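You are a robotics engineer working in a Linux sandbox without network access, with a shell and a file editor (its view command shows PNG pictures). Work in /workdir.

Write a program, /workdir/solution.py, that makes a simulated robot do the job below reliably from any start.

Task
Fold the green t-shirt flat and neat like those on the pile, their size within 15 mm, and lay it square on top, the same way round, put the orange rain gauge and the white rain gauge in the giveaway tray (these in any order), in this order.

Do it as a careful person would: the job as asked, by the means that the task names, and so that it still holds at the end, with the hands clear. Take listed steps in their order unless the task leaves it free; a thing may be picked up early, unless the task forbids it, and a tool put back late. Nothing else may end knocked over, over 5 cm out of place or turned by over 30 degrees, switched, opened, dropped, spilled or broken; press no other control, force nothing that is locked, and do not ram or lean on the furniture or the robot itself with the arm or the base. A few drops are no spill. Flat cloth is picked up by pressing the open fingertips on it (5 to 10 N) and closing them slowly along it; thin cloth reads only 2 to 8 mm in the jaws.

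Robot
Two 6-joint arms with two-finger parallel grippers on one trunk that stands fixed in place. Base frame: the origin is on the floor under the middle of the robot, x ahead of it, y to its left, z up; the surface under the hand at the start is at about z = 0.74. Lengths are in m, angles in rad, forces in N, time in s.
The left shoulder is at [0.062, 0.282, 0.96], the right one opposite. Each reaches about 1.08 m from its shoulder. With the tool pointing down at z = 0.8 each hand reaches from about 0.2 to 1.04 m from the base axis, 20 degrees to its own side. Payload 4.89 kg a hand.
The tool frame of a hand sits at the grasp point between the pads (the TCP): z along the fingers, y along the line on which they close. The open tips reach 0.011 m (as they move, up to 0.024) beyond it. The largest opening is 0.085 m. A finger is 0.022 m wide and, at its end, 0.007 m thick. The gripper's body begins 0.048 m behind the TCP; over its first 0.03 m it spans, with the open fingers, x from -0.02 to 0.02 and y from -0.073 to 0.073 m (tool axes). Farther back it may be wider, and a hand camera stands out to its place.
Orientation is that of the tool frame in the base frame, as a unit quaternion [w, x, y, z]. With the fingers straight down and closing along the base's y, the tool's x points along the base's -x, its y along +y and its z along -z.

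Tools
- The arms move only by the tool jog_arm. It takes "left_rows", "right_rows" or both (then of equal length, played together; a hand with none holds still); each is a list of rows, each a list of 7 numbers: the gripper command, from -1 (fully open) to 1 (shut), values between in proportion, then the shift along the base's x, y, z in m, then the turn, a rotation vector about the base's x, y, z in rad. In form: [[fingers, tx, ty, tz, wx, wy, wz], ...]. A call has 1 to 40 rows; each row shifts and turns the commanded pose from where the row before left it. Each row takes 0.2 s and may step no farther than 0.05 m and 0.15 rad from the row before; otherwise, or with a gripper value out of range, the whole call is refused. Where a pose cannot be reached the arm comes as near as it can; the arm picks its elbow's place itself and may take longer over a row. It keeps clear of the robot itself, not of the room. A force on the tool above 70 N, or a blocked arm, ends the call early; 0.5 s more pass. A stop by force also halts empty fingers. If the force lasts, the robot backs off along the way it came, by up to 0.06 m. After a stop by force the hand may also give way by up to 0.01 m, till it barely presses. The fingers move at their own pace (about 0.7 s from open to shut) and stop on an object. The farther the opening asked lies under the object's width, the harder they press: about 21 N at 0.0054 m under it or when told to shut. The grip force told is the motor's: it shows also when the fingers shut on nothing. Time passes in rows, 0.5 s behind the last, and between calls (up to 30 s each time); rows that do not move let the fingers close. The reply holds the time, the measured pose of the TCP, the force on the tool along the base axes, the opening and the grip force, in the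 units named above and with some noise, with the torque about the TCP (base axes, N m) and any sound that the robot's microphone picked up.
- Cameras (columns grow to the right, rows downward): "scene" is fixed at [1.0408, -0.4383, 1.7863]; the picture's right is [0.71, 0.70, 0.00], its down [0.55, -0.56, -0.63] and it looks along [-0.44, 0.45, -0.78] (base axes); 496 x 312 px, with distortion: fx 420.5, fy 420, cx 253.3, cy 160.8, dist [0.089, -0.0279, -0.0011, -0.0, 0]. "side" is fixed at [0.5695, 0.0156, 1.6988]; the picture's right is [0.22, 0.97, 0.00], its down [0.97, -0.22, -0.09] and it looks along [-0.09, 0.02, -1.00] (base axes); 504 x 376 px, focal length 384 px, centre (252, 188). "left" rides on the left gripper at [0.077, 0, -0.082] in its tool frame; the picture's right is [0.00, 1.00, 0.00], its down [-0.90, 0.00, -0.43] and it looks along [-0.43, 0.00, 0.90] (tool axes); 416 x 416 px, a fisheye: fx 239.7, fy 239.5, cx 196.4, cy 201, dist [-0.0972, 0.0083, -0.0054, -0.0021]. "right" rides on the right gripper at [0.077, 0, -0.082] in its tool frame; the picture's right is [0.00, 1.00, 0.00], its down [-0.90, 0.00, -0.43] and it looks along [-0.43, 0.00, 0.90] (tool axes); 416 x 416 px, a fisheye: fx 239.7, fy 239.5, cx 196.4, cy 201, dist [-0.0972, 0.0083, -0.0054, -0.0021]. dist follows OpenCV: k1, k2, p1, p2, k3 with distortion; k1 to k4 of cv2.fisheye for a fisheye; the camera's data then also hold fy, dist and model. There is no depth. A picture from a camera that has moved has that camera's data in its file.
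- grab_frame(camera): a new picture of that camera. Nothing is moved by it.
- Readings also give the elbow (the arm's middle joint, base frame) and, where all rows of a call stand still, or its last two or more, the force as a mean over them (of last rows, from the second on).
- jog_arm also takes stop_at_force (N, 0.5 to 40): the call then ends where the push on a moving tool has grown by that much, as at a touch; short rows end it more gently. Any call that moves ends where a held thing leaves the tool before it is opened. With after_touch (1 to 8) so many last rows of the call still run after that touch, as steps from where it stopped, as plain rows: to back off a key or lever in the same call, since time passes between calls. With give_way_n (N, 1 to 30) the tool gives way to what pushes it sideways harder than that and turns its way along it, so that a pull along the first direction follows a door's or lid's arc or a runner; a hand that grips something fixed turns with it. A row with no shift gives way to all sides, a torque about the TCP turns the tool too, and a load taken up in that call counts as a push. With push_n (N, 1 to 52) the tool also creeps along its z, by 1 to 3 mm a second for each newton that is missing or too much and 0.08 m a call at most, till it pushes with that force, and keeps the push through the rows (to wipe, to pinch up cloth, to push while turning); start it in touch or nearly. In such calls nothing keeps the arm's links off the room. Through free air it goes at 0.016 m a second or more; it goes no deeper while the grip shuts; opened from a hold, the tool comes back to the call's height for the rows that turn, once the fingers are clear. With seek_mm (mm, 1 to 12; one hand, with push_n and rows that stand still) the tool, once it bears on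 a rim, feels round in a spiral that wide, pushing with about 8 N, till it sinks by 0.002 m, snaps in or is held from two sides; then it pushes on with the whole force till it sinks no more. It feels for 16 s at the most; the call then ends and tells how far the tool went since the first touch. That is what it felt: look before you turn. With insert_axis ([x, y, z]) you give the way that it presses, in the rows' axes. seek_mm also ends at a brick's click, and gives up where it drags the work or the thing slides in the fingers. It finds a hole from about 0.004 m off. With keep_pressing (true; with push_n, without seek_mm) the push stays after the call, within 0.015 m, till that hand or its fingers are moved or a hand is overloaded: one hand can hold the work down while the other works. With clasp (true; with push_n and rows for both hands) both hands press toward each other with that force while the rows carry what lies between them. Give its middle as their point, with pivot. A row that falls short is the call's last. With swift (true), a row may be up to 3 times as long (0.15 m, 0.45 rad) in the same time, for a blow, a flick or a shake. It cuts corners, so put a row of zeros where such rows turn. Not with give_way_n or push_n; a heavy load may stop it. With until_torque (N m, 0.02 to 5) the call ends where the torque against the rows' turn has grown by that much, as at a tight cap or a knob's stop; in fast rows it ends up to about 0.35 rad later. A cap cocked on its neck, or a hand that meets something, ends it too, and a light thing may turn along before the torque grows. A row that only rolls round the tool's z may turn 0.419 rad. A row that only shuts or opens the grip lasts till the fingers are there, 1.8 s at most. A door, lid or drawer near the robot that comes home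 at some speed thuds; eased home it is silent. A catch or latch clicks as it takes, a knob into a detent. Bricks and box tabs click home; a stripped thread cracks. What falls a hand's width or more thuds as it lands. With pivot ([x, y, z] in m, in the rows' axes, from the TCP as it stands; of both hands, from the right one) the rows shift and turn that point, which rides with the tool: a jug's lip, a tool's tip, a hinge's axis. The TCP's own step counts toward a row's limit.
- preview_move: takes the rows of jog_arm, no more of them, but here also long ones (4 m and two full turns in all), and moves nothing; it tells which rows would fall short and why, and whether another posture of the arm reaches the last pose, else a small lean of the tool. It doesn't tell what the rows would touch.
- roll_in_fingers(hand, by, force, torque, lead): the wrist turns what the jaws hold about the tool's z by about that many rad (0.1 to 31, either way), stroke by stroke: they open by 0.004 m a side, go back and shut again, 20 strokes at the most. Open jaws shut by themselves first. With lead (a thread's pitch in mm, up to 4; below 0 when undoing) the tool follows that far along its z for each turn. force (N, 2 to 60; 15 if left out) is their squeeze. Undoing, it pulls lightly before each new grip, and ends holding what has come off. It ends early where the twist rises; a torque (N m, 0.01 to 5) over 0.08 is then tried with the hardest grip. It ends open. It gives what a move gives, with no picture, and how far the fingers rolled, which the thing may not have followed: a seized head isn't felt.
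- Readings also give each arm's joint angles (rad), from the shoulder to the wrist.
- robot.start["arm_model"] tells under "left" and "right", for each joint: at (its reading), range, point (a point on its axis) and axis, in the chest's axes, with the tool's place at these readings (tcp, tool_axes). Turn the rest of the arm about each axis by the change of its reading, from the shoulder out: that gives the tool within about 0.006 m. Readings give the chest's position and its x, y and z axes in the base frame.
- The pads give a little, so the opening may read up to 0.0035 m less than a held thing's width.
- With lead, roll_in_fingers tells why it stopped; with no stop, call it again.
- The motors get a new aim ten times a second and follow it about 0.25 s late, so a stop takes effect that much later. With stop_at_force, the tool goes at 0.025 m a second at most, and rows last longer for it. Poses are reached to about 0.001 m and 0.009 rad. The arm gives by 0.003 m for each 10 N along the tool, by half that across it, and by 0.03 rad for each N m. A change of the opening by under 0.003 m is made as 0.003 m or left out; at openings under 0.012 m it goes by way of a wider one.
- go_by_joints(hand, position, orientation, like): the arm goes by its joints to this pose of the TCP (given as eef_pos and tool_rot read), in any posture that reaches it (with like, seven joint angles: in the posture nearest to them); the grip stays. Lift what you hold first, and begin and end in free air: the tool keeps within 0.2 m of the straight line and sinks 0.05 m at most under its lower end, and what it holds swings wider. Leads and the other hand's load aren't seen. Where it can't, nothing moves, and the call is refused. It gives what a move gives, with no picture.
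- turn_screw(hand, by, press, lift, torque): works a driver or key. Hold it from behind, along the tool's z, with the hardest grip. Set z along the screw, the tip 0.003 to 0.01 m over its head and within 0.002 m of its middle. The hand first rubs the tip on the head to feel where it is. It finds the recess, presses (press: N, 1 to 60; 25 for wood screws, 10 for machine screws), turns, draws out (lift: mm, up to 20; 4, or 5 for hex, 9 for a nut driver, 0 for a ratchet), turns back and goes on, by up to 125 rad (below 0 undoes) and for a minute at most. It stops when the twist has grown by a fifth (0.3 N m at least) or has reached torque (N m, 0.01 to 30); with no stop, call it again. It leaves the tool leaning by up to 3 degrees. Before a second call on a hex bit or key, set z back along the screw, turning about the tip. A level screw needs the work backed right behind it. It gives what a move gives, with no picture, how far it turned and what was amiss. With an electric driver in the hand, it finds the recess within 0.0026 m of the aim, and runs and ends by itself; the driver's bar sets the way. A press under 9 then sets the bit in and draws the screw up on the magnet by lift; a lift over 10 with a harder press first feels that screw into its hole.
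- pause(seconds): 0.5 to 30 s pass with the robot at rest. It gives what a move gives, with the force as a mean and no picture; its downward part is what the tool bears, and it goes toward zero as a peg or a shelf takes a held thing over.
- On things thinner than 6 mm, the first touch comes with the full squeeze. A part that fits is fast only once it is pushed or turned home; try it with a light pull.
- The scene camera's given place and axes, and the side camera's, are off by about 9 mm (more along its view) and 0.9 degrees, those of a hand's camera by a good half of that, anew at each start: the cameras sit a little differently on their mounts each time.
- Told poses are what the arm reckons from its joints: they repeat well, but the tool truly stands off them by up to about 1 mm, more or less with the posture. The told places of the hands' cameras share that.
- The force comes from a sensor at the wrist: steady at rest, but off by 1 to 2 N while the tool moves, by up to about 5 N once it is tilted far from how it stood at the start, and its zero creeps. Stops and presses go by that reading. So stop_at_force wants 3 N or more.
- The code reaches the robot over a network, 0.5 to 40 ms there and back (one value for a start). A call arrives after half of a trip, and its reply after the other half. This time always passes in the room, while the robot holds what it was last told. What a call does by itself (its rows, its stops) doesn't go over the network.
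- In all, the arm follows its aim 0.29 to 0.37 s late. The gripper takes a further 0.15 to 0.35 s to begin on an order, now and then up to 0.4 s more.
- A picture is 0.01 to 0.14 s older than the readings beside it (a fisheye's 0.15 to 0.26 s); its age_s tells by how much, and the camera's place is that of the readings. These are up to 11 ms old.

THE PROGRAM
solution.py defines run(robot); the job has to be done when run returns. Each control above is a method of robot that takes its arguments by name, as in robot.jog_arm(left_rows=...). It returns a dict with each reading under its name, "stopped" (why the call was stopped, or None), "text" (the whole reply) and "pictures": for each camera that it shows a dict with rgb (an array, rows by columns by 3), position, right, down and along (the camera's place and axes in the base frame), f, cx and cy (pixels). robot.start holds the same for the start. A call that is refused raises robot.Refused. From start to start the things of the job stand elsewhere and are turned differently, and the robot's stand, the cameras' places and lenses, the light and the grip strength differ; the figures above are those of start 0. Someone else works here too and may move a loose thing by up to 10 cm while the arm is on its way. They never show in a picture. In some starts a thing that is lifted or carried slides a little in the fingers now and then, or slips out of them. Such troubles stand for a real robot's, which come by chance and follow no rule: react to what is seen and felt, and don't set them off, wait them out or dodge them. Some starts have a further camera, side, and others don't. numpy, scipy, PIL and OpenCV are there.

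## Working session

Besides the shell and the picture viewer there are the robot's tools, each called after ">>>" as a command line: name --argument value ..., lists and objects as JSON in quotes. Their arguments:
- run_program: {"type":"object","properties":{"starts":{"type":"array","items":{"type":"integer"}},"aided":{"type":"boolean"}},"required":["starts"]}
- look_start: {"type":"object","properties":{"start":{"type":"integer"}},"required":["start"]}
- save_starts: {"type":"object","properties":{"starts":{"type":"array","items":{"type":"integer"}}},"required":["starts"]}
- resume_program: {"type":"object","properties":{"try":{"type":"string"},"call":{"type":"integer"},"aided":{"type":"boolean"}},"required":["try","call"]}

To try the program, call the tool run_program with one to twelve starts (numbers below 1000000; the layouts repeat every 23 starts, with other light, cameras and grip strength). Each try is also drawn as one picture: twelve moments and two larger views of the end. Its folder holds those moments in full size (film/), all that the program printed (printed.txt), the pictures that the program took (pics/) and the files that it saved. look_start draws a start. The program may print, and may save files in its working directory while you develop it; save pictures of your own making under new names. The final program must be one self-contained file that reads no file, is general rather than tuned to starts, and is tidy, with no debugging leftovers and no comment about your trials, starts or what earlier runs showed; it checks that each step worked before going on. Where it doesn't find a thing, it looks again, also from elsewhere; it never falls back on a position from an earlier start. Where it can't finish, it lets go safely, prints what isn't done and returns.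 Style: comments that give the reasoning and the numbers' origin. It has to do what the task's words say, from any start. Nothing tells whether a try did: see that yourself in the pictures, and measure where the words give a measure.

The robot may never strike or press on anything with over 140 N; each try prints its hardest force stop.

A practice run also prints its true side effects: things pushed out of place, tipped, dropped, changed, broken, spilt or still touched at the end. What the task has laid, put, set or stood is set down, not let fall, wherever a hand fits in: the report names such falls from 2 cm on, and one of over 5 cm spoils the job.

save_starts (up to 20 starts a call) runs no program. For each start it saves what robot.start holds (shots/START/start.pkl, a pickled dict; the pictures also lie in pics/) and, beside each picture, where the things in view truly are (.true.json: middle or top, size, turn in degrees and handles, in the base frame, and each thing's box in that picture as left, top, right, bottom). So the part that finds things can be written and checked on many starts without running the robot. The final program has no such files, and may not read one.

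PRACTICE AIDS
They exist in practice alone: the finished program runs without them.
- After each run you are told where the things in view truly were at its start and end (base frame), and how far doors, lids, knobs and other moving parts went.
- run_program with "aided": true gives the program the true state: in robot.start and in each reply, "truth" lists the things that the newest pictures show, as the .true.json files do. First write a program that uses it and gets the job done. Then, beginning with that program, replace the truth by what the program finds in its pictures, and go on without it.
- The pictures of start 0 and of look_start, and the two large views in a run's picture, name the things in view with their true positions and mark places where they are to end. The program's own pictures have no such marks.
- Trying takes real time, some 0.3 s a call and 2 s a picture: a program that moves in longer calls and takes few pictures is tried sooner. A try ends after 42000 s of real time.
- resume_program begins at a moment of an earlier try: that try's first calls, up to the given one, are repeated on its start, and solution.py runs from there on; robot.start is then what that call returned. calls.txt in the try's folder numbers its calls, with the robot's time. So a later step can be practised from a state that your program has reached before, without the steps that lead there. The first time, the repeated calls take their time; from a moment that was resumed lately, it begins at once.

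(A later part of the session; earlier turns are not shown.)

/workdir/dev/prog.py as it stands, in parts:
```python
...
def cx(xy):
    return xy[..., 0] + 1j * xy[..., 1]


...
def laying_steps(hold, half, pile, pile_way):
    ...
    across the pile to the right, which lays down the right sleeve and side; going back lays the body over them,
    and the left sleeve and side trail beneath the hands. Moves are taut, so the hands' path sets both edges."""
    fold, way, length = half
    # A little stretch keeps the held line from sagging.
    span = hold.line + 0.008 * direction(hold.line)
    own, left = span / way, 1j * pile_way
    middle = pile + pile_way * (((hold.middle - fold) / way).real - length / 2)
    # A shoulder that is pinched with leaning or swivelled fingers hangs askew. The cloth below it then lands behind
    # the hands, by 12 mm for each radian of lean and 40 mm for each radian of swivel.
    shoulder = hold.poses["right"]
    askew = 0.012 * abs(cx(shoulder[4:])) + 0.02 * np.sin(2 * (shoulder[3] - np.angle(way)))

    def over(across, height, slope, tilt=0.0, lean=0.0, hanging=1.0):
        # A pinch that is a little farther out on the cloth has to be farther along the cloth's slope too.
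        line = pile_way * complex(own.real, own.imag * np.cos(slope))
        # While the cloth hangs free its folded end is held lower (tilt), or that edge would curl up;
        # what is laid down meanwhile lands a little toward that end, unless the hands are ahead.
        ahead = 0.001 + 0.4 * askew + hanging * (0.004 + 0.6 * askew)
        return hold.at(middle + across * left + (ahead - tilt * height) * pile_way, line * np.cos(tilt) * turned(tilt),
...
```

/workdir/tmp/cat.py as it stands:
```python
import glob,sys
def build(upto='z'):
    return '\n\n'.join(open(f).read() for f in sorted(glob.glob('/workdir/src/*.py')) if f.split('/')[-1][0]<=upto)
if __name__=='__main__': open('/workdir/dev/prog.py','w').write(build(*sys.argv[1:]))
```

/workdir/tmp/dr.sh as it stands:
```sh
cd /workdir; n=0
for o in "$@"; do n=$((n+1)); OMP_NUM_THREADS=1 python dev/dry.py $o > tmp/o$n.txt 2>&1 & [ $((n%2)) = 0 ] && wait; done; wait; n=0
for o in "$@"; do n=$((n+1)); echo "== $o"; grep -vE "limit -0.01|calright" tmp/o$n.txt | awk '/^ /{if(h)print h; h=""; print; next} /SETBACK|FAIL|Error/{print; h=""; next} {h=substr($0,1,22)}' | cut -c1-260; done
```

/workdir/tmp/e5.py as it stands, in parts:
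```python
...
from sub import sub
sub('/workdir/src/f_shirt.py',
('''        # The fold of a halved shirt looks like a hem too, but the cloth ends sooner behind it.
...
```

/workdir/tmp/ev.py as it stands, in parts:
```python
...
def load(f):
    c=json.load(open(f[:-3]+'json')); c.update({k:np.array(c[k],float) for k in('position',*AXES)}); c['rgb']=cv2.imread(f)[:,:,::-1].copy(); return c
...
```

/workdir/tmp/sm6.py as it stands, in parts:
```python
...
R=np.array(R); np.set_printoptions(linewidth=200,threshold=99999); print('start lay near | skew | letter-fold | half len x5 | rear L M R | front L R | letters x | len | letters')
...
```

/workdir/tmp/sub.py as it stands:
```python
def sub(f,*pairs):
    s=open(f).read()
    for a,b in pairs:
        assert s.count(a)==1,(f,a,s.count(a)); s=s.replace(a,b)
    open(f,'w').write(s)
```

>>> run_program --starts '[11502,11505,11519,11520,11522,11525,11528,11542,11543,11545,11551,11565]'

```text
start 11502: the program ran to its end; ended at 418 s after 256 calls; force stops 0; side effects: none; picture: runs/066_start11502/film.png
truly, at the start (base frame, m): green t-shirt middle [0.826, -0.377, 0.766], its own corners (two of the hem, then the upper outer ends) [[0.784, -0.419, 0.746], [0.791, -0.365, 0.742], [0.848, -0.404, 0.741], [0.771, -0.242, 0.747]], the middle of its top edge [0.849, -0.326, 0.742], 20% lying open; orange rain gauge middle [0.942, 0.064, 0.788], turned -45.0 degrees; giveaway tray top [0.768, 0.021, 0.744], turned -89.0 degrees; white rain gauge middle [0.899, -0.088, 0.788], turned -13.0 degrees; giveaway tray middle [0.768, 0.021, 0.76], turned -89.0 degrees; folded green t-shirt middle [0.861, -0.694, 0.792], turned -117.0 degrees; folded green t-shirt middle [0.867, -0.688, 0.771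], turned -116.0 degrees; folded green t-shirt middle [0.859, -0.691, 0.75], turned -119.0 degrees
truly, at the end (base frame, m): green t-shirt middle [0.852, -0.692, 0.812], its own corners (two of the hem, then the upper outer ends) [[0.983, -0.703, 0.803], [0.931, -0.734, 0.804], [0.901, -0.661, 0.803], [0.857, -0.736, 0.812]], the middle of its top edge [0.969, -0.743, 0.806], 29% lying open; orange rain gauge middle [0.769, -0.016, 0.792], turned -135.0 degrees; giveaway tray top [0.768, 0.022, 0.744], turned -90.0 degrees; white rain gauge middle [0.767, 0.059, 0.792], turned 77.0 degrees; folded green t-shirt middle [0.859, -0.692, 0.792], turned -117.0 degrees; folded green t-shirt middle [0.864, -0.689, 0.771], turned -116.0 degrees; folded green t-shirt middle [0.859, -0.691, 0.75], turned -117.0 degrees
The folded shirt measures 0.254 by 0.218 m.
The shirt is on the pile and both gauges are in the tray.

start 11505: the program ran to its end; ended at 818 s after 470 calls; force stops 0; side effects: none; picture: runs/066_start11505/film.png
truly, at the start (base frame, m): green t-shirt middle [0.924, -0.192, 0.766], its own corners (two of the hem, then the upper outer ends) [[0.865, -0.201, 0.746], [0.901, -0.162, 0.742], [0.925, -0.227, 0.741], [0.957, -0.05, 0.747]], the middle of its top edge [0.972, -0.164, 0.742], 20% lying open; orange rain gauge middle [0.752, 0.37, 0.788], turned -165.0 degrees; giveaway tray top [0.766, 0.077, 0.744], turned -77.0 degrees; white rain gauge middle [0.922, 0.323, 0.788], turned -155.0 degrees; giveaway tray middle [0.766, 0.077, 0.76], turned -77.0 degrees
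truly, at the end (base frame, m): green t-shirt middle [0.911, -0.559, 0.812], its own corners (two of the hem, then the upper outer ends) [[1.032, -0.517, 0.804], [0.963, -0.603, 0.807], [0.959, -0.524, 0.803], [0.927, -0.592, 0.813]], the middle of its top edge [1.039, -0.557, 0.806], 30% lying open; orange rain gauge middle [0.777, 0.044, 0.792], turned 119.0 degrees; giveaway tray top [0.768, 0.079, 0.744], turned -77.0 degrees; white rain gauge middle [0.76, 0.117, 0.792], turned 128.0 degrees; folded green t-shirt middle [0.919, -0.56, 0.792], turned -94.0 degrees; folded green t-shirt middle [0.924, -0.56, 0.771], turned -93.0 degrees; folded green t-shirt middle [0.923, -0.565, 0.75], turned -93.0 degrees; giveaway tray middle [0.768, 0.079, 0.76], turned -77.0 degrees
The folded shirt measures 0.258 by 0.226 m.
Once more: it is not safely of the pile's size
The folded shirt measures 0.261 by 0.224 m.
Once more: it is not safely of the pile's size
The folded shirt measures 0.255 by 0.223 m.
The shirt is on the pile and both gauges are in the tray.

start 11519: the program ran to its end; ended at 378 s after 251 calls; force stops 0; side effects: none; picture: runs/066_start11519/film.png
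truly, at the start (base frame, m): green t-shirt middle [0.951, -0.34, 0.766], its own corners (two of the hem, then the upper outer ends) [[0.909, -0.382, 0.746], [0.916, -0.329, 0.742], [0.973, -0.367, 0.741], [0.894, -0.205, 0.747]], the middle of its top edge [0.974, -0.289, 0.742], 20% lying open; orange rain gauge middle [0.792, 0.138, 0.788], turned -138.0 degrees; giveaway tray top [0.813, -0.059, 0.744], turned 168.0 degrees; white rain gauge middle [0.901, 0.107, 0.788], turned -134.0 degrees; giveaway tray middle [0.813, -0.059, 0.76], turned 168.0 degrees
truly, at the end (base frame, m): green t-shirt middle [0.915, -0.694, 0.812], its own corners (two of the hem, then the upper outer ends) [[0.999, -0.599, 0.813], [1.016, -0.654, 0.809], [0.911, -0.641, 0.803], [0.936, -0.716, 0.816]], the middle of its top edge [1.024, -0.656, 0.817], 30% lying open; orange rain gauge middle [0.779, -0.051, 0.792], turned -150.0 degrees; giveaway tray top [0.813, -0.059, 0.744], turned 168.0 degrees; white rain gauge middle [0.851, -0.066, 0.792], turned -151.0 degrees; folded green t-shirt middle [0.923, -0.687, 0.792], turned -71.0 degrees; folded green t-shirt middle [0.928, -0.682, 0.771], turned -69.0 degrees; folded green t-shirt middle [0.927, -0.687, 0.75], turned -71.0 degrees
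The folded shirt measures 0.251 by 0.219 m.
The shirt is on the pile and both gauges are in the tray.

start 11520: the program ran to its end; ended at 381 s after 242 calls; force stops 0; side effects: none; picture: runs/066_start11520/film.png
truly, at the start (base frame, m): green t-shirt middle [0.891, 0.088, 0.766], its own corners (two of the hem, then the upper outer ends) [[0.841, 0.055, 0.746], [0.858, 0.106, 0.742], [0.907, 0.057, 0.741], [0.863, 0.231, 0.747]], the middle of its top edge [0.923, 0.133, 0.742], 20% lying open; orange rain gauge middle [0.773, 0.302, 0.788], turned 61.0 degrees; giveaway tray top [0.725, 0.464, 0.744], turned -90.0 degrees; white rain gauge middle [0.917, 0.445, 0.788], turned 84.0 degrees; giveaway tray middle [0.725, 0.464, 0.76], turned -90.0 degrees
truly, at the end (base frame, m): green t-shirt middle [0.895, -0.369, 0.812], its own corners (two of the hem, then the upper outer ends) [[1.016, -0.347, 0.804], [0.991, -0.389, 0.804], [0.942, -0.333, 0.803], [0.905, -0.398, 0.816]], the middle of its top edge [1.023, -0.379, 0.808], 29% lying open; orange rain gauge middle [0.725, 0.428, 0.792], turned 161.0 degrees; giveaway tray top [0.724, 0.465, 0.744], turned -90.0 degrees; white rain gauge middle [0.725, 0.502, 0.792], turned 174.0 degrees; folded green t-shirt middle [0.909, -0.368, 0.792], turned -98.0 degrees; folded green t-shirt middle [0.914, -0.369, 0.771], turned -96.0 degrees; giveaway tray middle [0.724, 0.465, 0.76], turned -90.0 degrees; folded green t-shirt middle [0.909, -0.375, 0.75], turned -98.0 degrees
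The folded shirt measures 0.253 by 0.218 m.
The shirt is on the pile and both gauges are in the tray.

start 11522: the program ran to its end; ended at 375 s after 237 calls; force stops 0; side effects: none; picture: runs/066_start11522/film.png
truly, at the start (base frame, m): green t-shirt middle [0.833, -0.377, 0.766], its own corners (two of the hem, then the upper outer ends) [[0.775, -0.389, 0.746], [0.809, -0.348, 0.742], [0.837, -0.412, 0.741], [0.859, -0.233, 0.747]], the middle of its top edge [0.88, -0.347, 0.742], 21% lying open; orange rain gauge middle [0.892, -0.004, 0.788], turned -154.0 degrees; giveaway tray top [0.729, -0.016, 0.744], turned 48.0 degrees; white rain gauge middle [0.789, 0.174, 0.788], turned 153.0 degrees; giveaway tray middle [0.729, -0.016, 0.76], turned 48.0 degrees
truly, at the end (base frame, m): green t-shirt middle [0.791, -0.719, 0.811], its own corners (two of the hem, then the upper outer ends) [[0.922, -0.71, 0.804], [0.873, -0.765, 0.808], [0.817, -0.682, 0.803], [0.803, -0.763, 0.811]], the middle of its top edge [0.912, -0.758, 0.806], 29% lying open; orange rain gauge middle [0.704, -0.043, 0.792], turned -105.0 degrees; giveaway tray top [0.73, -0.015, 0.744], turned 48.0 degrees; white rain gauge middle [0.755, 0.013, 0.792], turned -158.0 degrees; folded green t-shirt middle [0.801, -0.721, 0.792], turned -108.0 degrees; folded green t-shirt middle [0.806, -0.723, 0.771], turned -107.0 degrees; folded green t-shirt middle [0.802, -0.726, 0.75], turned -108.0 degrees
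The folded shirt measures 0.257 by 0.218 m.
The shirt is on the pile and both gauges are in the tray.

start 11525: the program ran to its end; ended at 374 s after 242 calls; force stops 0; side effects: none; picture: runs/066_start11525/film.png
truly, at the start (base frame, m): green t-shirt middle [0.826, -0.377, 0.766], its own corners (two of the hem, then the upper outer ends) [[0.784, -0.418, 0.746], [0.791, -0.365, 0.742], [0.848, -0.404, 0.741], [0.771, -0.241, 0.747]], the middle of its top edge [0.849, -0.326, 0.742], 20% lying open; orange rain gauge middle [0.942, 0.064, 0.788], turned -45.0 degrees; giveaway tray top [0.768, 0.021, 0.744], turned -89.0 degrees; white rain gauge middle [0.899, -0.088, 0.788], turned -13.0 degrees; giveaway tray middle [0.768, 0.021, 0.76], turned -89.0 degrees
truly, at the end (base frame, m): green t-shirt middle [0.841, -0.689, 0.811], its own corners (two of the hem, then the upper outer ends) [[0.977, -0.706, 0.804], [0.914, -0.728, 0.805], [0.879, -0.655, 0.803], [0.833, -0.735, 0.811]], the middle of its top edge [0.949, -0.744, 0.809], 29% lying open; orange rain gauge middle [0.769, -0.017, 0.792], turned -135.0 degrees; giveaway tray top [0.769, 0.021, 0.744], turned -90.0 degrees; white rain gauge middle [0.769, 0.059, 0.792], turned 77.0 degrees; folded green t-shirt middle [0.856, -0.692, 0.792], turned -117.0 degrees; folded green t-shirt middle [0.86, -0.688, 0.771], turned -116.0 degrees; folded green t-shirt middle [0.856, -0.69, 0.75], turned -117.0 degrees
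The folded shirt measures 0.253 by 0.218 m.
The shirt is on the pile and both gauges are in the tray.

start 11528: the program ran to its end; ended at 1206 s after 618 calls; force stops 0; side effects: none; picture: runs/066_start11528/film.png
truly, at the start (base frame, m): green t-shirt middle [0.924, -0.192, 0.766], its own corners (two of the hem, then the upper outer ends) [[0.865, -0.201, 0.746], [0.901, -0.162, 0.742], [0.925, -0.227, 0.741], [0.957, -0.05, 0.747]], the middle of its top edge [0.972, -0.164, 0.742], 20% lying open; orange rain gauge middle [0.752, 0.37, 0.788], turned -165.0 degrees; giveaway tray top [0.766, 0.077, 0.744], turned -77.0 degrees; white rain gauge middle [0.922, 0.323, 0.788], turned -155.0 degrees
truly, at the end (base frame, m): green t-shirt middle [0.918, -0.561, 0.812], its own corners (two of the hem, then the upper outer ends) [[1.034, -0.528, 0.804], [1.022, -0.601, 0.804], [0.963, -0.537, 0.803], [0.923, -0.595, 0.81]], the middle of its top edge [1.042, -0.557, 0.81], 29% lying open; orange rain gauge middle [0.778, 0.042, 0.792], turned 119.0 degrees; giveaway tray top [0.768, 0.078, 0.744], turned -77.0 degrees; white rain gauge middle [0.759, 0.115, 0.792], turned 129.0 degrees; folded green t-shirt middle [0.922, -0.559, 0.792], turned -94.0 degrees; folded green t-shirt middle [0.927, -0.561, 0.771], turned -93.0 degrees; folded green t-shirt middle [0.927, -0.564, 0.75], turned -93.0 degrees; giveaway tray middle [0.768, 0.078, 0.76], turned -77.0 degrees
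The folded shirt measures 0.260 by 0.226 m.
Once more: it is not safely of the pile's size
The folded shirt measures 0.261 by 0.230 m.
Once more: it is not safely of the pile's size
Once more: the shirt hung short, so it was not held by a corner
The folded shirt measures 0.255 by 0.226 m.
The shirt is on the pile and both gauges are in the tray.

start 11542: the program ran to its end; ended at 443 s after 274 calls; force stops 0; side effects: none; picture: runs/066_start11542/film.png
truly, at the start (base frame, m): green t-shirt middle [0.951, -0.34, 0.766], its own corners (two of the hem, then the upper outer ends) [[0.909, -0.382, 0.746], [0.916, -0.329, 0.742], [0.973, -0.367, 0.741], [0.894, -0.205, 0.747]], the middle of its top edge [0.974, -0.289, 0.742], 20% lying open; orange rain gauge middle [0.792, 0.138, 0.788], turned -138.0 degrees; giveaway tray top [0.813, -0.059, 0.744], turned 168.0 degrees; white rain gauge middle [0.901, 0.107, 0.788], turned -134.0 degrees
truly, at the end (base frame, m): green t-shirt middle [0.923, -0.69, 0.812], its own corners (two of the hem, then the upper outer ends) [[1.025, -0.611, 0.802], [1.024, -0.681, 0.804], [0.936, -0.642, 0.803], [0.953, -0.719, 0.813]], the middle of its top edge [1.045, -0.648, 0.816], 30% lying open; orange rain gauge middle [0.777, -0.052, 0.792], turned -150.0 degrees; giveaway tray top [0.813, -0.059, 0.744], turned 169.0 degrees; white rain gauge middle [0.85, -0.066, 0.792], turned -146.0 degrees; folded green t-shirt middle [0.923, -0.689, 0.792], turned -72.0 degrees; folded green t-shirt middle [0.928, -0.683, 0.771], turned -70.0 degrees; folded green t-shirt middle [0.927, -0.686, 0.75], turned -71.0 degrees
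The folded shirt measures 0.257 by 0.218 m.
The shirt is on the pile and both gauges are in the tray.

start 11543: the program ran to its end; ended at 1280 s after 583 calls; force stops 0; side effects: none; picture: runs/066_start11543/film.png
truly, at the start (base frame, m): green t-shirt middle [0.891, 0.088, 0.766], its own corners (two of the hem, then the upper outer ends) [[0.841, 0.055, 0.746], [0.858, 0.106, 0.742], [0.907, 0.057, 0.741], [0.863, 0.231, 0.747]], the middle of its top edge [0.923, 0.133, 0.742], 20% lying open; orange rain gauge middle [0.773, 0.302, 0.788], turned 61.0 degrees; giveaway tray top [0.725, 0.464, 0.744], turned -90.0 degrees; white rain gauge middle [0.917, 0.445, 0.788], turned 84.0 degrees; giveaway tray middle [0.725, 0.464, 0.76], turned -90.0 degrees
truly, at the end (base frame, m): green t-shirt middle [0.918, -0.372, 0.812], its own corners (two of the hem, then the upper outer ends) [[1.046, -0.35, 0.804], [1.008, -0.436, 0.804], [0.967, -0.34, 0.803], [0.924, -0.409, 0.816]], the middle of its top edge [1.034, -0.383, 0.823], 29% lying open; orange rain gauge middle [0.724, 0.43, 0.792], turned 151.0 degrees; giveaway tray top [0.723, 0.466, 0.744], turned -90.0 degrees; white rain gauge middle [0.724, 0.503, 0.792], turned 175.0 degrees; folded green t-shirt middle [0.928, -0.373, 0.792], turned -99.0 degrees; folded green t-shirt middle [0.932, -0.376, 0.771], turned -98.0 degrees; giveaway tray middle [0.723, 0.466, 0.76], turned -90.0 degrees; folded green t-shirt middle [0.929, -0.382, 0.75], turned -99.0 degrees
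The folded shirt measures 0.261 by 0.222 m.
Once more: it is not safely of the pile's size
Once more: the shirt hung short, so it was not held by a corner
Once more: the shirt hung short, so it was not held by a corner
Once more: the shirt hung short, so it was not held by a corner
The folded shirt measures 0.250 by 0.223 m.
The shirt is on the pile and both gauges are in the tray.

start 11545: the program ran to its end; ended at 363 s after 239 calls; force stops 0; side effects: none; picture: runs/066_start11545/film.png
truly, at the start (base frame, m): green t-shirt middle [0.833, -0.377, 0.766], its own corners (two of the hem, then the upper outer ends) [[0.775, -0.389, 0.746], [0.809, -0.348, 0.742], [0.837, -0.412, 0.741], [0.859, -0.233, 0.747]], the middle of its top edge [0.88, -0.347, 0.742], 21% lying open; orange rain gauge middle [0.892, -0.004, 0.788], turned -154.0 degrees; giveaway tray top [0.729, -0.016, 0.744], turned 48.0 degrees; white rain gauge middle [0.789, 0.174, 0.788], turned 153.0 degrees; giveaway tray middle [0.729, -0.016, 0.76], turned 48.0 degrees
truly, at the end (base frame, m): green t-shirt middle [0.797, -0.718, 0.812], its own corners (two of the hem, then the upper outer ends) [[0.921, -0.723, 0.804], [0.878, -0.779, 0.804], [0.838, -0.699, 0.803], [0.794, -0.759, 0.817]], the middle of its top edge [0.924, -0.747, 0.809], 30% lying open; orange rain gauge middle [0.705, -0.043, 0.792], turned -83.0 degrees; giveaway tray top [0.729, -0.015, 0.744], turned 48.0 degrees; white rain gauge middle [0.755, 0.014, 0.792], turned -160.0 degrees; folded green t-shirt middle [0.802, -0.721, 0.792], turned -108.0 degrees; folded green t-shirt middle [0.807, -0.724, 0.771], turned -107.0 degrees; folded green t-shirt middle [0.803,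 -0.727, 0.75], turned -108.0 degrees
The folded shirt measures 0.257 by 0.221 m.
The shirt is on the pile and both gauges are in the tray.

start 11551: the program ran to its end; ended at 916 s after 469 calls; force stops 0; side effects: none; picture: runs/066_start11551/film.png
truly, at the start (base frame, m): green t-shirt middle [0.924, -0.192, 0.766], its own corners (two of the hem, then the upper outer ends) [[0.865, -0.201, 0.746], [0.901, -0.162, 0.742], [0.925, -0.227, 0.741], [0.957, -0.05, 0.747]], the middle of its top edge [0.972, -0.164, 0.742], 20% lying open; orange rain gauge middle [0.752, 0.37, 0.788], turned -165.0 degrees; giveaway tray top [0.766, 0.077, 0.744], turned -77.0 degrees; white rain gauge middle [0.922, 0.323, 0.788], turned -155.0 degrees; giveaway tray middle [0.766, 0.077, 0.76], turned -77.0 degrees
truly, at the end (base frame, m): green t-shirt middle [0.917, -0.561, 0.812], its own corners (two of the hem, then the upper outer ends) [[1.037, -0.522, 0.804], [1.024, -0.583, 0.805], [0.956, -0.521, 0.803], [0.93, -0.589, 0.813]], the middle of its top edge [1.037, -0.565, 0.81], 29% lying open; orange rain gauge middle [0.777, 0.042, 0.792], turned 118.0 degrees; giveaway tray top [0.768, 0.078, 0.744], turned -77.0 degrees; white rain gauge middle [0.76, 0.116, 0.792], turned 128.0 degrees; folded green t-shirt middle [0.921, -0.559, 0.792], turned -94.0 degrees; folded green t-shirt middle [0.926, -0.559, 0.771], turned -93.0 degrees; folded green t-shirt middle [0.925, -0.564, 0.75], turned -93.0 degrees; giveaway tray middle [0.768, 0.078, 0.76], turned -77.0 degrees
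The folded shirt measures 0.261 by 0.221 m.
Once more: it is not safely of the pile's size
Once more: the shirt hung short, so it was not held by a corner
Once more: the shirt hung short, so it was not held by a corner
The folded shirt measures 0.250 by 0.226 m.
The shirt is on the pile and both gauges are in the tray.

start 11565: the program ran to its end; ended at 535 s after 305 calls; force stops 0; side effects: none; picture: runs/066_start11565/film.png
truly, at the start (base frame, m): green t-shirt middle [0.951, -0.34, 0.766], its own corners (two of the hem, then the upper outer ends) [[0.909, -0.382, 0.746], [0.916, -0.329, 0.742], [0.973, -0.367, 0.741], [0.894, -0.205, 0.747]], the middle of its top edge [0.974, -0.289, 0.742], 20% lying open; orange rain gauge middle [0.792, 0.138, 0.788], turned -138.0 degrees; giveaway tray top [0.813, -0.059, 0.744], turned 168.0 degrees; white rain gauge middle [0.901, 0.107, 0.788], turned -134.0 degrees; giveaway tray middle [0.813, -0.059, 0.76], turned 168.0 degrees
truly, at the end (base frame, m): green t-shirt middle [0.917, -0.69, 0.812], its own corners (two of the hem, then the upper outer ends) [[1.015, -0.6, 0.803], [1.021, -0.673, 0.804], [0.916, -0.634, 0.803], [0.957, -0.709, 0.812]], the middle of its top edge [1.035, -0.655, 0.81], 29% lying open; orange rain gauge middle [0.777, -0.053, 0.792], turned -156.0 degrees; giveaway tray top [0.812, -0.061, 0.744], turned 168.0 degrees; white rain gauge middle [0.849, -0.068, 0.792], turned -146.0 degrees; folded green t-shirt middle [0.921, -0.689, 0.792], turned -71.0 degrees; folded green t-shirt middle [0.926, -0.683, 0.771], turned -70.0 degrees; folded green t-shirt middle [0.926, -0.688, 0.75], turned -71.0 degrees
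The folded shirt measures 0.253 by 0.219 m.
The shirt is on the pile and both gauges are in the tray.
```

```bash
cd /workdir; python tmp/sm0.py 066 2>&1 | cut -c1-30 | tr '\n' ' '; echo; python tmp/sm6.py 066; python - <<'E'
import pickle,sys,numpy as np,cv2
sys.path.insert(0,'/workdir/tmp')
V=pickle.load(open('/workdir/tmp/sm6.pkl','rb')); R=np.load('/workdir/tmp/sm6.npy'); R=R[np.argsort(R[:,4])]
V=[cv2.resize(v,None,fx=0.8,fy=0.8) for v,r in zip(V,R) if r[1] in (5,20)]
V+=[V[0]*0]*(-len(V)%3)
cv2.imwrite('/workdir/tmp/m2.png',np.vstack([np.hstack(V[i:i+3]) for i in range(0,len(V),3)]))
E
python tmp/ev.py 066 11502:0.859:-0.692:-117 11505:0.919:-0.56:-94 11519:0.923:-0.687:-71 11520:0.909:-0.368:-98 11522:0.801:-0.721:-108 11525:0.856:-0.692:-117 11528:0.922:-0.559:-94 11542:0.923:-0.689:-72 11543:0.928:-0.373:-99 11545:0.802:-0.721:-108 11551:0.921:-0.559:-94 11565:0.921:-0.689:-71
```

```text
066_start11502 0.27 [165, 167, 066_start11505 0.26 [152, 176, 066_start11519 0.26 [155, 185] 066_start11520 0.24 [152, 177] 066_start11522 0.31 [146, 148, 066_start11525 0.37 [149, 151, 066_start11528 0.25 [158, 182, 066_start11542 0.44 [183, 212] 066_start11543 0.27 [152, 177, 066_start11545 0.32 [148, 172] 066_start11551 0.28 [152, 176, 066_start11565 0.28 [218, 220, 
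start lay near | skew | letter-fold | half len x5 | rear L M R | front L R | letters x | len | letters
[[11551     5    60    -1    35   242   242   242   241   237  -118  -116  -118   123   130   -79   249     3]
 [11545    22    55    -4    37   244   248   249   248   246  -125  -123  -123   128   130   -80   256     4]
 [11542    19    65    -3    37   244   248   248   248   247  -119  -118  -121   132   134   -79   256     1]
 [11519    19    65     1    38   243   250   251   251   247  -119  -119  -123   124   125   -83   251    -1]
 [11543    20    60     1    38   246   247   248   249   243  -127  -124  -123   122   118   -82   249     6]
 [11528     5    60    -1    39   242   245   246   244   240  -131  -130  -135   122   122   -84   259     7]
 [11565    19    65     3    39   234   240   237   240   240  -116  -116  -122   130   130   -76   252    -1]
 [11505     5    60    -2    40   242   246   247   246   243  -130  -126  -126   124   127   -83   258     6]
 [11543    20    60    -1    41   239   247   242   243   241  -127  -120  -114   129   133   -77   260     8]
 [11551     5    60     0    41   241   246   246   248   243  -125  -123  -124   132   127   -80   260    -1]
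 [11525     2    55     1    41   241   245   247   247   246  -123  -124  -132   120   116   -80   252    -2]
 [11522    22    55     1    41   240   249   244   247   245  -120  -123  -126   128   120   -81   256    -2]
 [11528     5    60    -2    42   239   246   249   251   247  -123  -121  -120   125   131   -78   254     4]
 [11520    20    60     0    42   237   247   244   243   239  -129  -127  -125   122   120   -83   252     3]
 [11505     5    60    -1    42   235   247   242   239   235  -127  -122  -110   125   133   -80   260     7]
 [11502     2    55     0    42   240   249   242   245   243  -124  -121  -118   127   129   -78   253     5]
 [11505     5    60     1    42   236   248   244   242   225  -121  -123  -126   126   126   -75   255     3]
 [11528     5    60    -5    46   237   249   247   248   233  -124  -124  -120   128   133   -72   259     3]]
[11529.3    11.4    59.7    -0.7    40.1   240.2   246.7   245.3   245.5   241.1  -123.7  -122.3  -122.6   126.    126.9   -79.5   255.      3. ]
[17.9  7.9  3.1  2.1  2.4  3.2  2.6  3.3  3.6  5.7  4.2  3.6  5.7  3.5  5.5  3.   3.6  3.2]
11502 fit 0.27 pile moved 0.004 -0.1deg | x -0.123 0.131 y -0.111 0.107 size 0.254 x 0.218 | box 0.252 x 0.215 turn 1.5 fill 0.93 letters 3.3deg
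11505 fit 0.26 pile moved 0.012 -1.2deg | x -0.129 0.126 y -0.108 0.114 size 0.255 x 0.222 | box 0.255 x 0.222 turn -0.0 fill 0.92 letters 2.4deg
11519 fit 0.26 pile moved 0.004 -0.2deg | x -0.123 0.125 y -0.112 0.105 size 0.248 x 0.217 | box 0.248 x 0.217 turn -0.0 fill 0.93 letters -0.3deg
11520 fit 0.24 pile moved 0.016 0.4deg | x -0.131 0.121 y -0.111 0.106 size 0.252 x 0.217 | box 0.250 x 0.218 turn 0.8 fill 0.94 letters 2.0deg
11522 fit 0.32 pile moved 0.002 0.3deg | x -0.127 0.128 y -0.110 0.107 size 0.255 x 0.217 | box 0.255 x 0.217 turn 0.0 fill 0.92 letters -0.8deg
11525 fit 0.36 pile moved 0.006 -0.0deg | x -0.133 0.119 y -0.112 0.105 size 0.252 x 0.217 | box 0.247 x 0.215 turn -1.9 fill 0.94 letters -1.2deg
11528 fit 0.24 pile moved 0.009 -1.3deg | x -0.123 0.132 y -0.115 0.110 size 0.255 x 0.225 | box 0.252 x 0.227 turn 1.5 fill 0.92 letters 2.0deg
11542 fit 0.49 pile moved 0.002 -0.9deg | x -0.121 0.136 y -0.108 0.111 size 0.257 x 0.219 | box 0.257 x 0.219 turn 0.0 fill 0.93 letters 1.1deg
11543 fit 0.26 pile moved 0.008 -0.8deg | x -0.127 0.123 y -0.112 0.111 size 0.250 x 0.223 | box 0.249 x 0.223 turn 1.4 fill 0.92 letters 3.8deg
11545 fit 0.30 pile moved 0.003 0.2deg | x -0.126 0.131 y -0.110 0.110 size 0.256 x 0.220 | box 0.254 x 0.220 turn 1.2 fill 0.94 letters 2.9deg
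11551 fit 0.27 pile moved 0.011 -1.1deg | x -0.118 0.132 y -0.113 0.112 size 0.250 x 0.225 | box 0.249 x 0.225 turn 2.0 fill 0.91 letters 2.4deg
11565 fit 0.27 pile moved 0.004 0.3deg | x -0.120 0.132 y -0.109 0.111 size 0.252 x 0.220 | box 0.252 x 0.219 turn 0.4 fill 0.92 letters -0.8deg
```

View /workdir/tmp/m2.png

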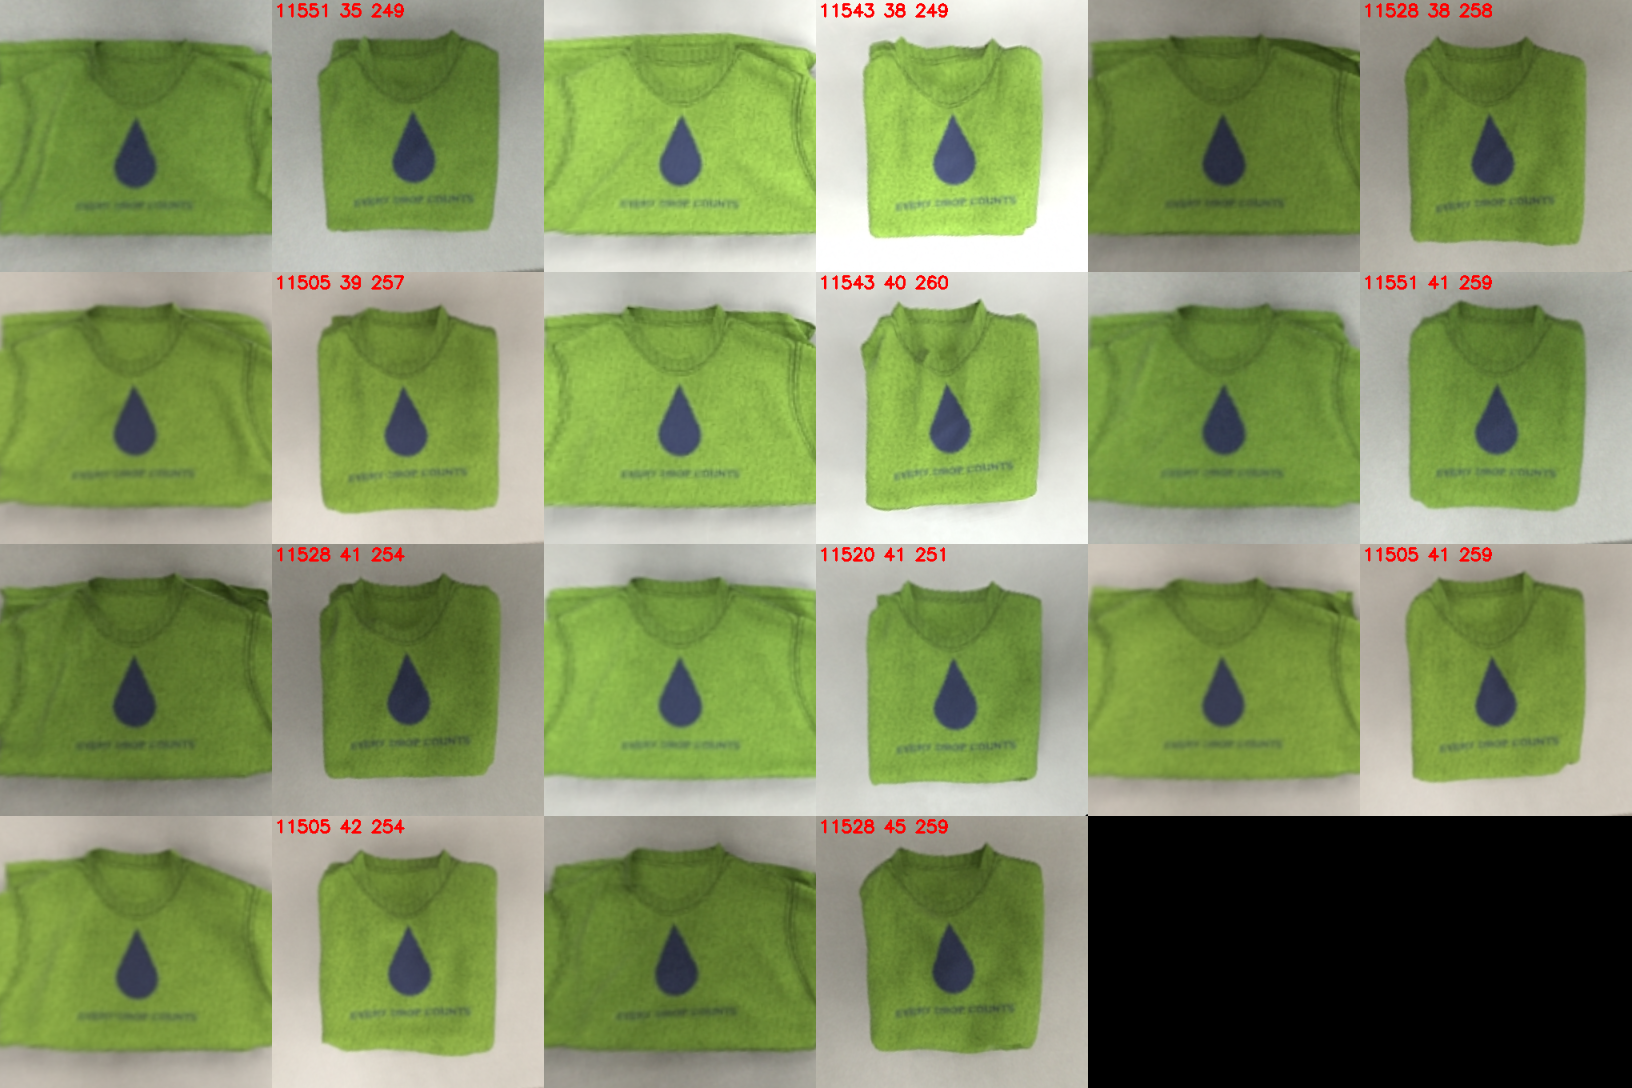

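```bash
cd /workdir && python tmp/sm6.py 058 059 060 062 065 066 >/dev/null; python - <<'E'
import numpy as np
R=np.load('/workdir/tmp/sm6.npy'); lf=R[:,4]; L=R[:,16]; sw=np.isin(R[:,1],(5,20)); le=np.isin(R[:,1],(2,19,22))
A=np.c_[np.ones(len(R)),lf-39,sw,le,R[:,3]]; c,*_=np.linalg.lstsq(A,L,rcond=None); r=L-A@c
print(c.round(2),(np.sqrt(np.diag(np.linalg.inv(A.T@A)))*r.std()).round(2),r.std())
for a,b in((30,36),(36,38),(38,40),(40,42),(42,47)):
    m=(lf>=a)&(lf<b); print(a,b,m.sum(),L[m].mean().round(1),L[m].max().round(1),(L[m]-c[2]*sw[m]-c[3]*le[m]).mean().round(1), R[m,7].mean().round(1))
E
grep -n "FOLD\b" src/*.py
```

```text
[251.81   0.47   3.27   1.75  -0.55] [0.41 0.13 0.79 0.75 0.19] 2.733945693913088
30 36 9 250.0 254.7 249.2 246.1
36 38 14 252.6 257.3 252.0 244.7
38 40 27 253.1 258.7 252.2 243.4
40 42 25 254.6 263.5 252.7 244.9
42 47 9 255.3 259.4 253.5 243.3
src/f_shirt.py:5:FOLD = -0.234  # the fold across the middle comes out 5 mm below the pinches, at half the shirt's length
src/f_shirt.py:258:            point = middle + way * (FOLD - LETTERING + off / 2)
```

View /workdir/tmp/m.png

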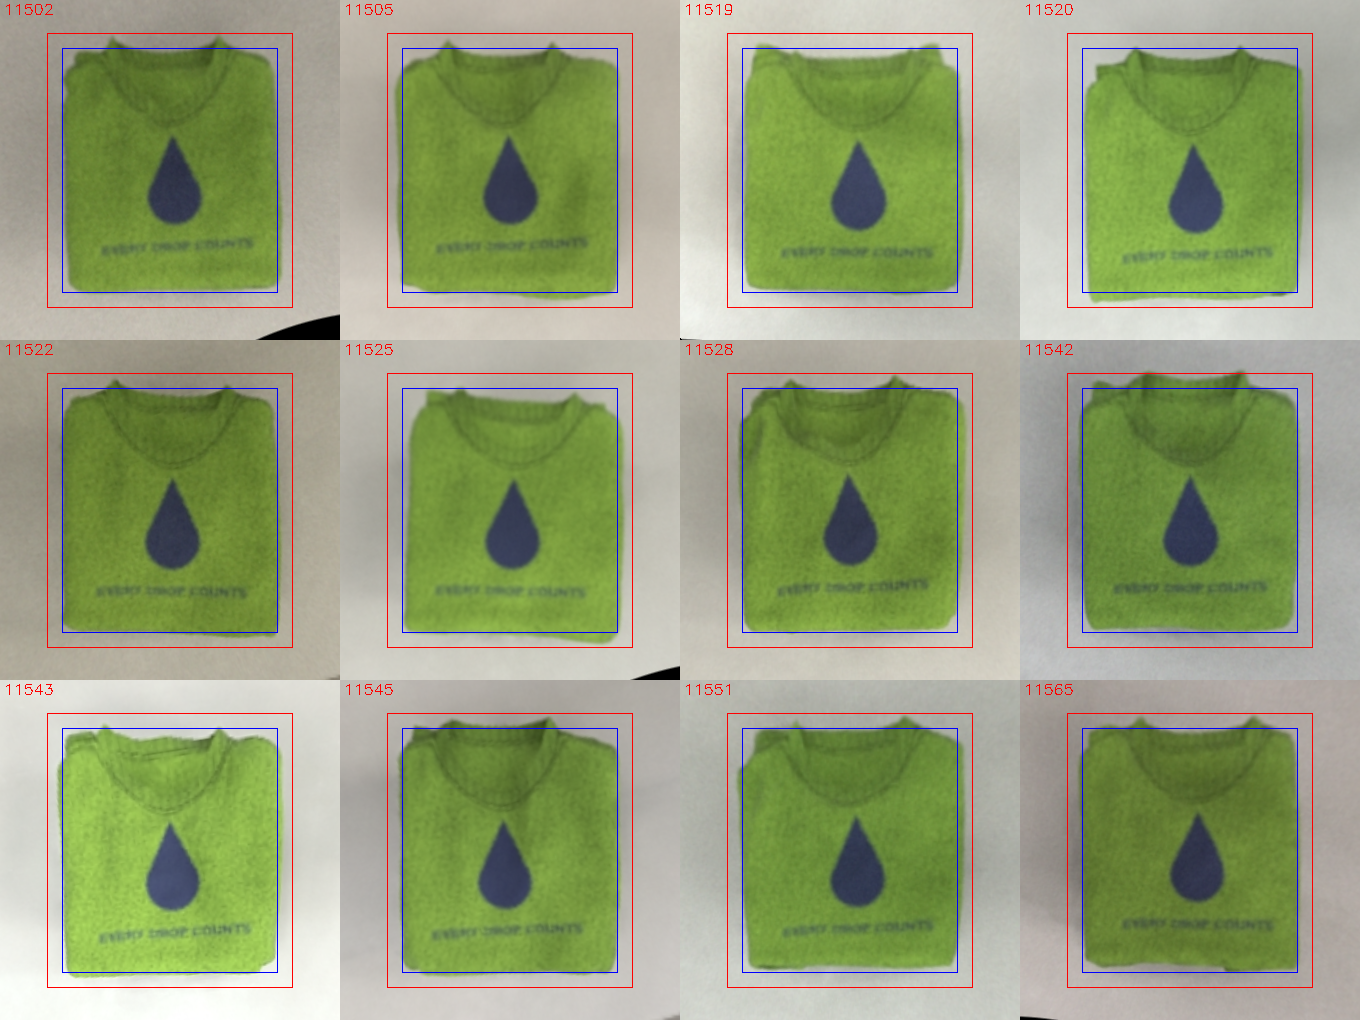

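```bash
cd /workdir && python - <<'E'
import sys; sys.path.insert(0,'/workdir/tmp')
from sub import sub
sub('/workdir/src/f_shirt.py',
('''FOLD = -0.234  # the fold across the middle comes out 5 mm below the pinches, at half the shirt's length
''','''# The fold across the middle comes out 5 mm below the pinches. That leaves the upper half 3 mm short of half the shirt's
# length, since it spreads when it is patted.
FOLD = -0.231
'''),
('by 12 mm for each radian of lean and 40 mm for each','by 8 mm for each radian of lean and 34 mm for each'),
('askew = 0.012 * abs(cx(shoulder[4:])) + 0.02 * np.sin','askew = 0.008 * abs(cx(shoulder[4:])) + 0.017 * np.sin'))
E
python tmp/cat.py; diff dev/prog.py solution.py; bash tmp/dr.sh "" "flaw=1 again=1" 2>&1 | cut -c1-220 | tail -40
```

```text
1151,1153c1151
< # The fold across the middle comes out 5 mm below the pinches. That leaves the upper half 3 mm short of half the shirt's
< # length, since it spreads when it is patted.
< FOLD = -0.231
---
> FOLD = -0.234  # the fold across the middle comes out 5 mm below the pinches, at half the shirt's length
1170c1168
<     # the hands, by 8 mm for each radian of lean and 34 mm for each radian of swivel.
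---
>     # the hands, by 12 mm for each radian of lean and 40 mm for each radian of swivel.
1172c1170
<     askew = 0.008 * abs(cx(shoulder[4:])) + 0.017 * np.sin(2 * (shoulder[3] - np.angle(way)))
---
>     askew = 0.012 * abs(cx(shoulder[4:])) + 0.02 * np.sin(2 * (shoulder[3] - np.angle(way)))
== 
10 | 0.2 | OK | t=234 
       gap 0.022 halve:1461>fold_half:1431>release:1251
20 | 0.6 | OK | t=248 
       gap 0.021 halve:1461>fold_half:1431>release:1251
== flaw=1 again=1
2 | 0.55 | OK | t=449 
       pile -0.075 take_off_pile:1575>pinch:1234>travel:669
5 | 0.6 | OK | t=444 c
       pile 0.005 take_off_pile:1575>pinch:1234>travel:669
10 | 0.2 | OK | t=388 
       gap 0.022 halve:1461>fold_half:1431>release:1251
17 | 0.25 | OK | t=440
       pile -0.0 take_off_pile:1575>pinch:1234>travel:669
19 | 0.65 | OK | t=455
       pile -0.075 take_off_pile:1575>pinch:1234>travel:669
20 | 0.6 | OK | t=421 
       gap 0.021 halve:1461>fold_half:1431>release:1251
22 | 0.55 | OK | t=451
       pile -0.075 take_off_pile:1575>pinch:1234>travel:669
```

```bash
cd /workdir && cp dev/prog.py solution.py && cp solution.py old/solution067.py
```

```text
(no output)
```

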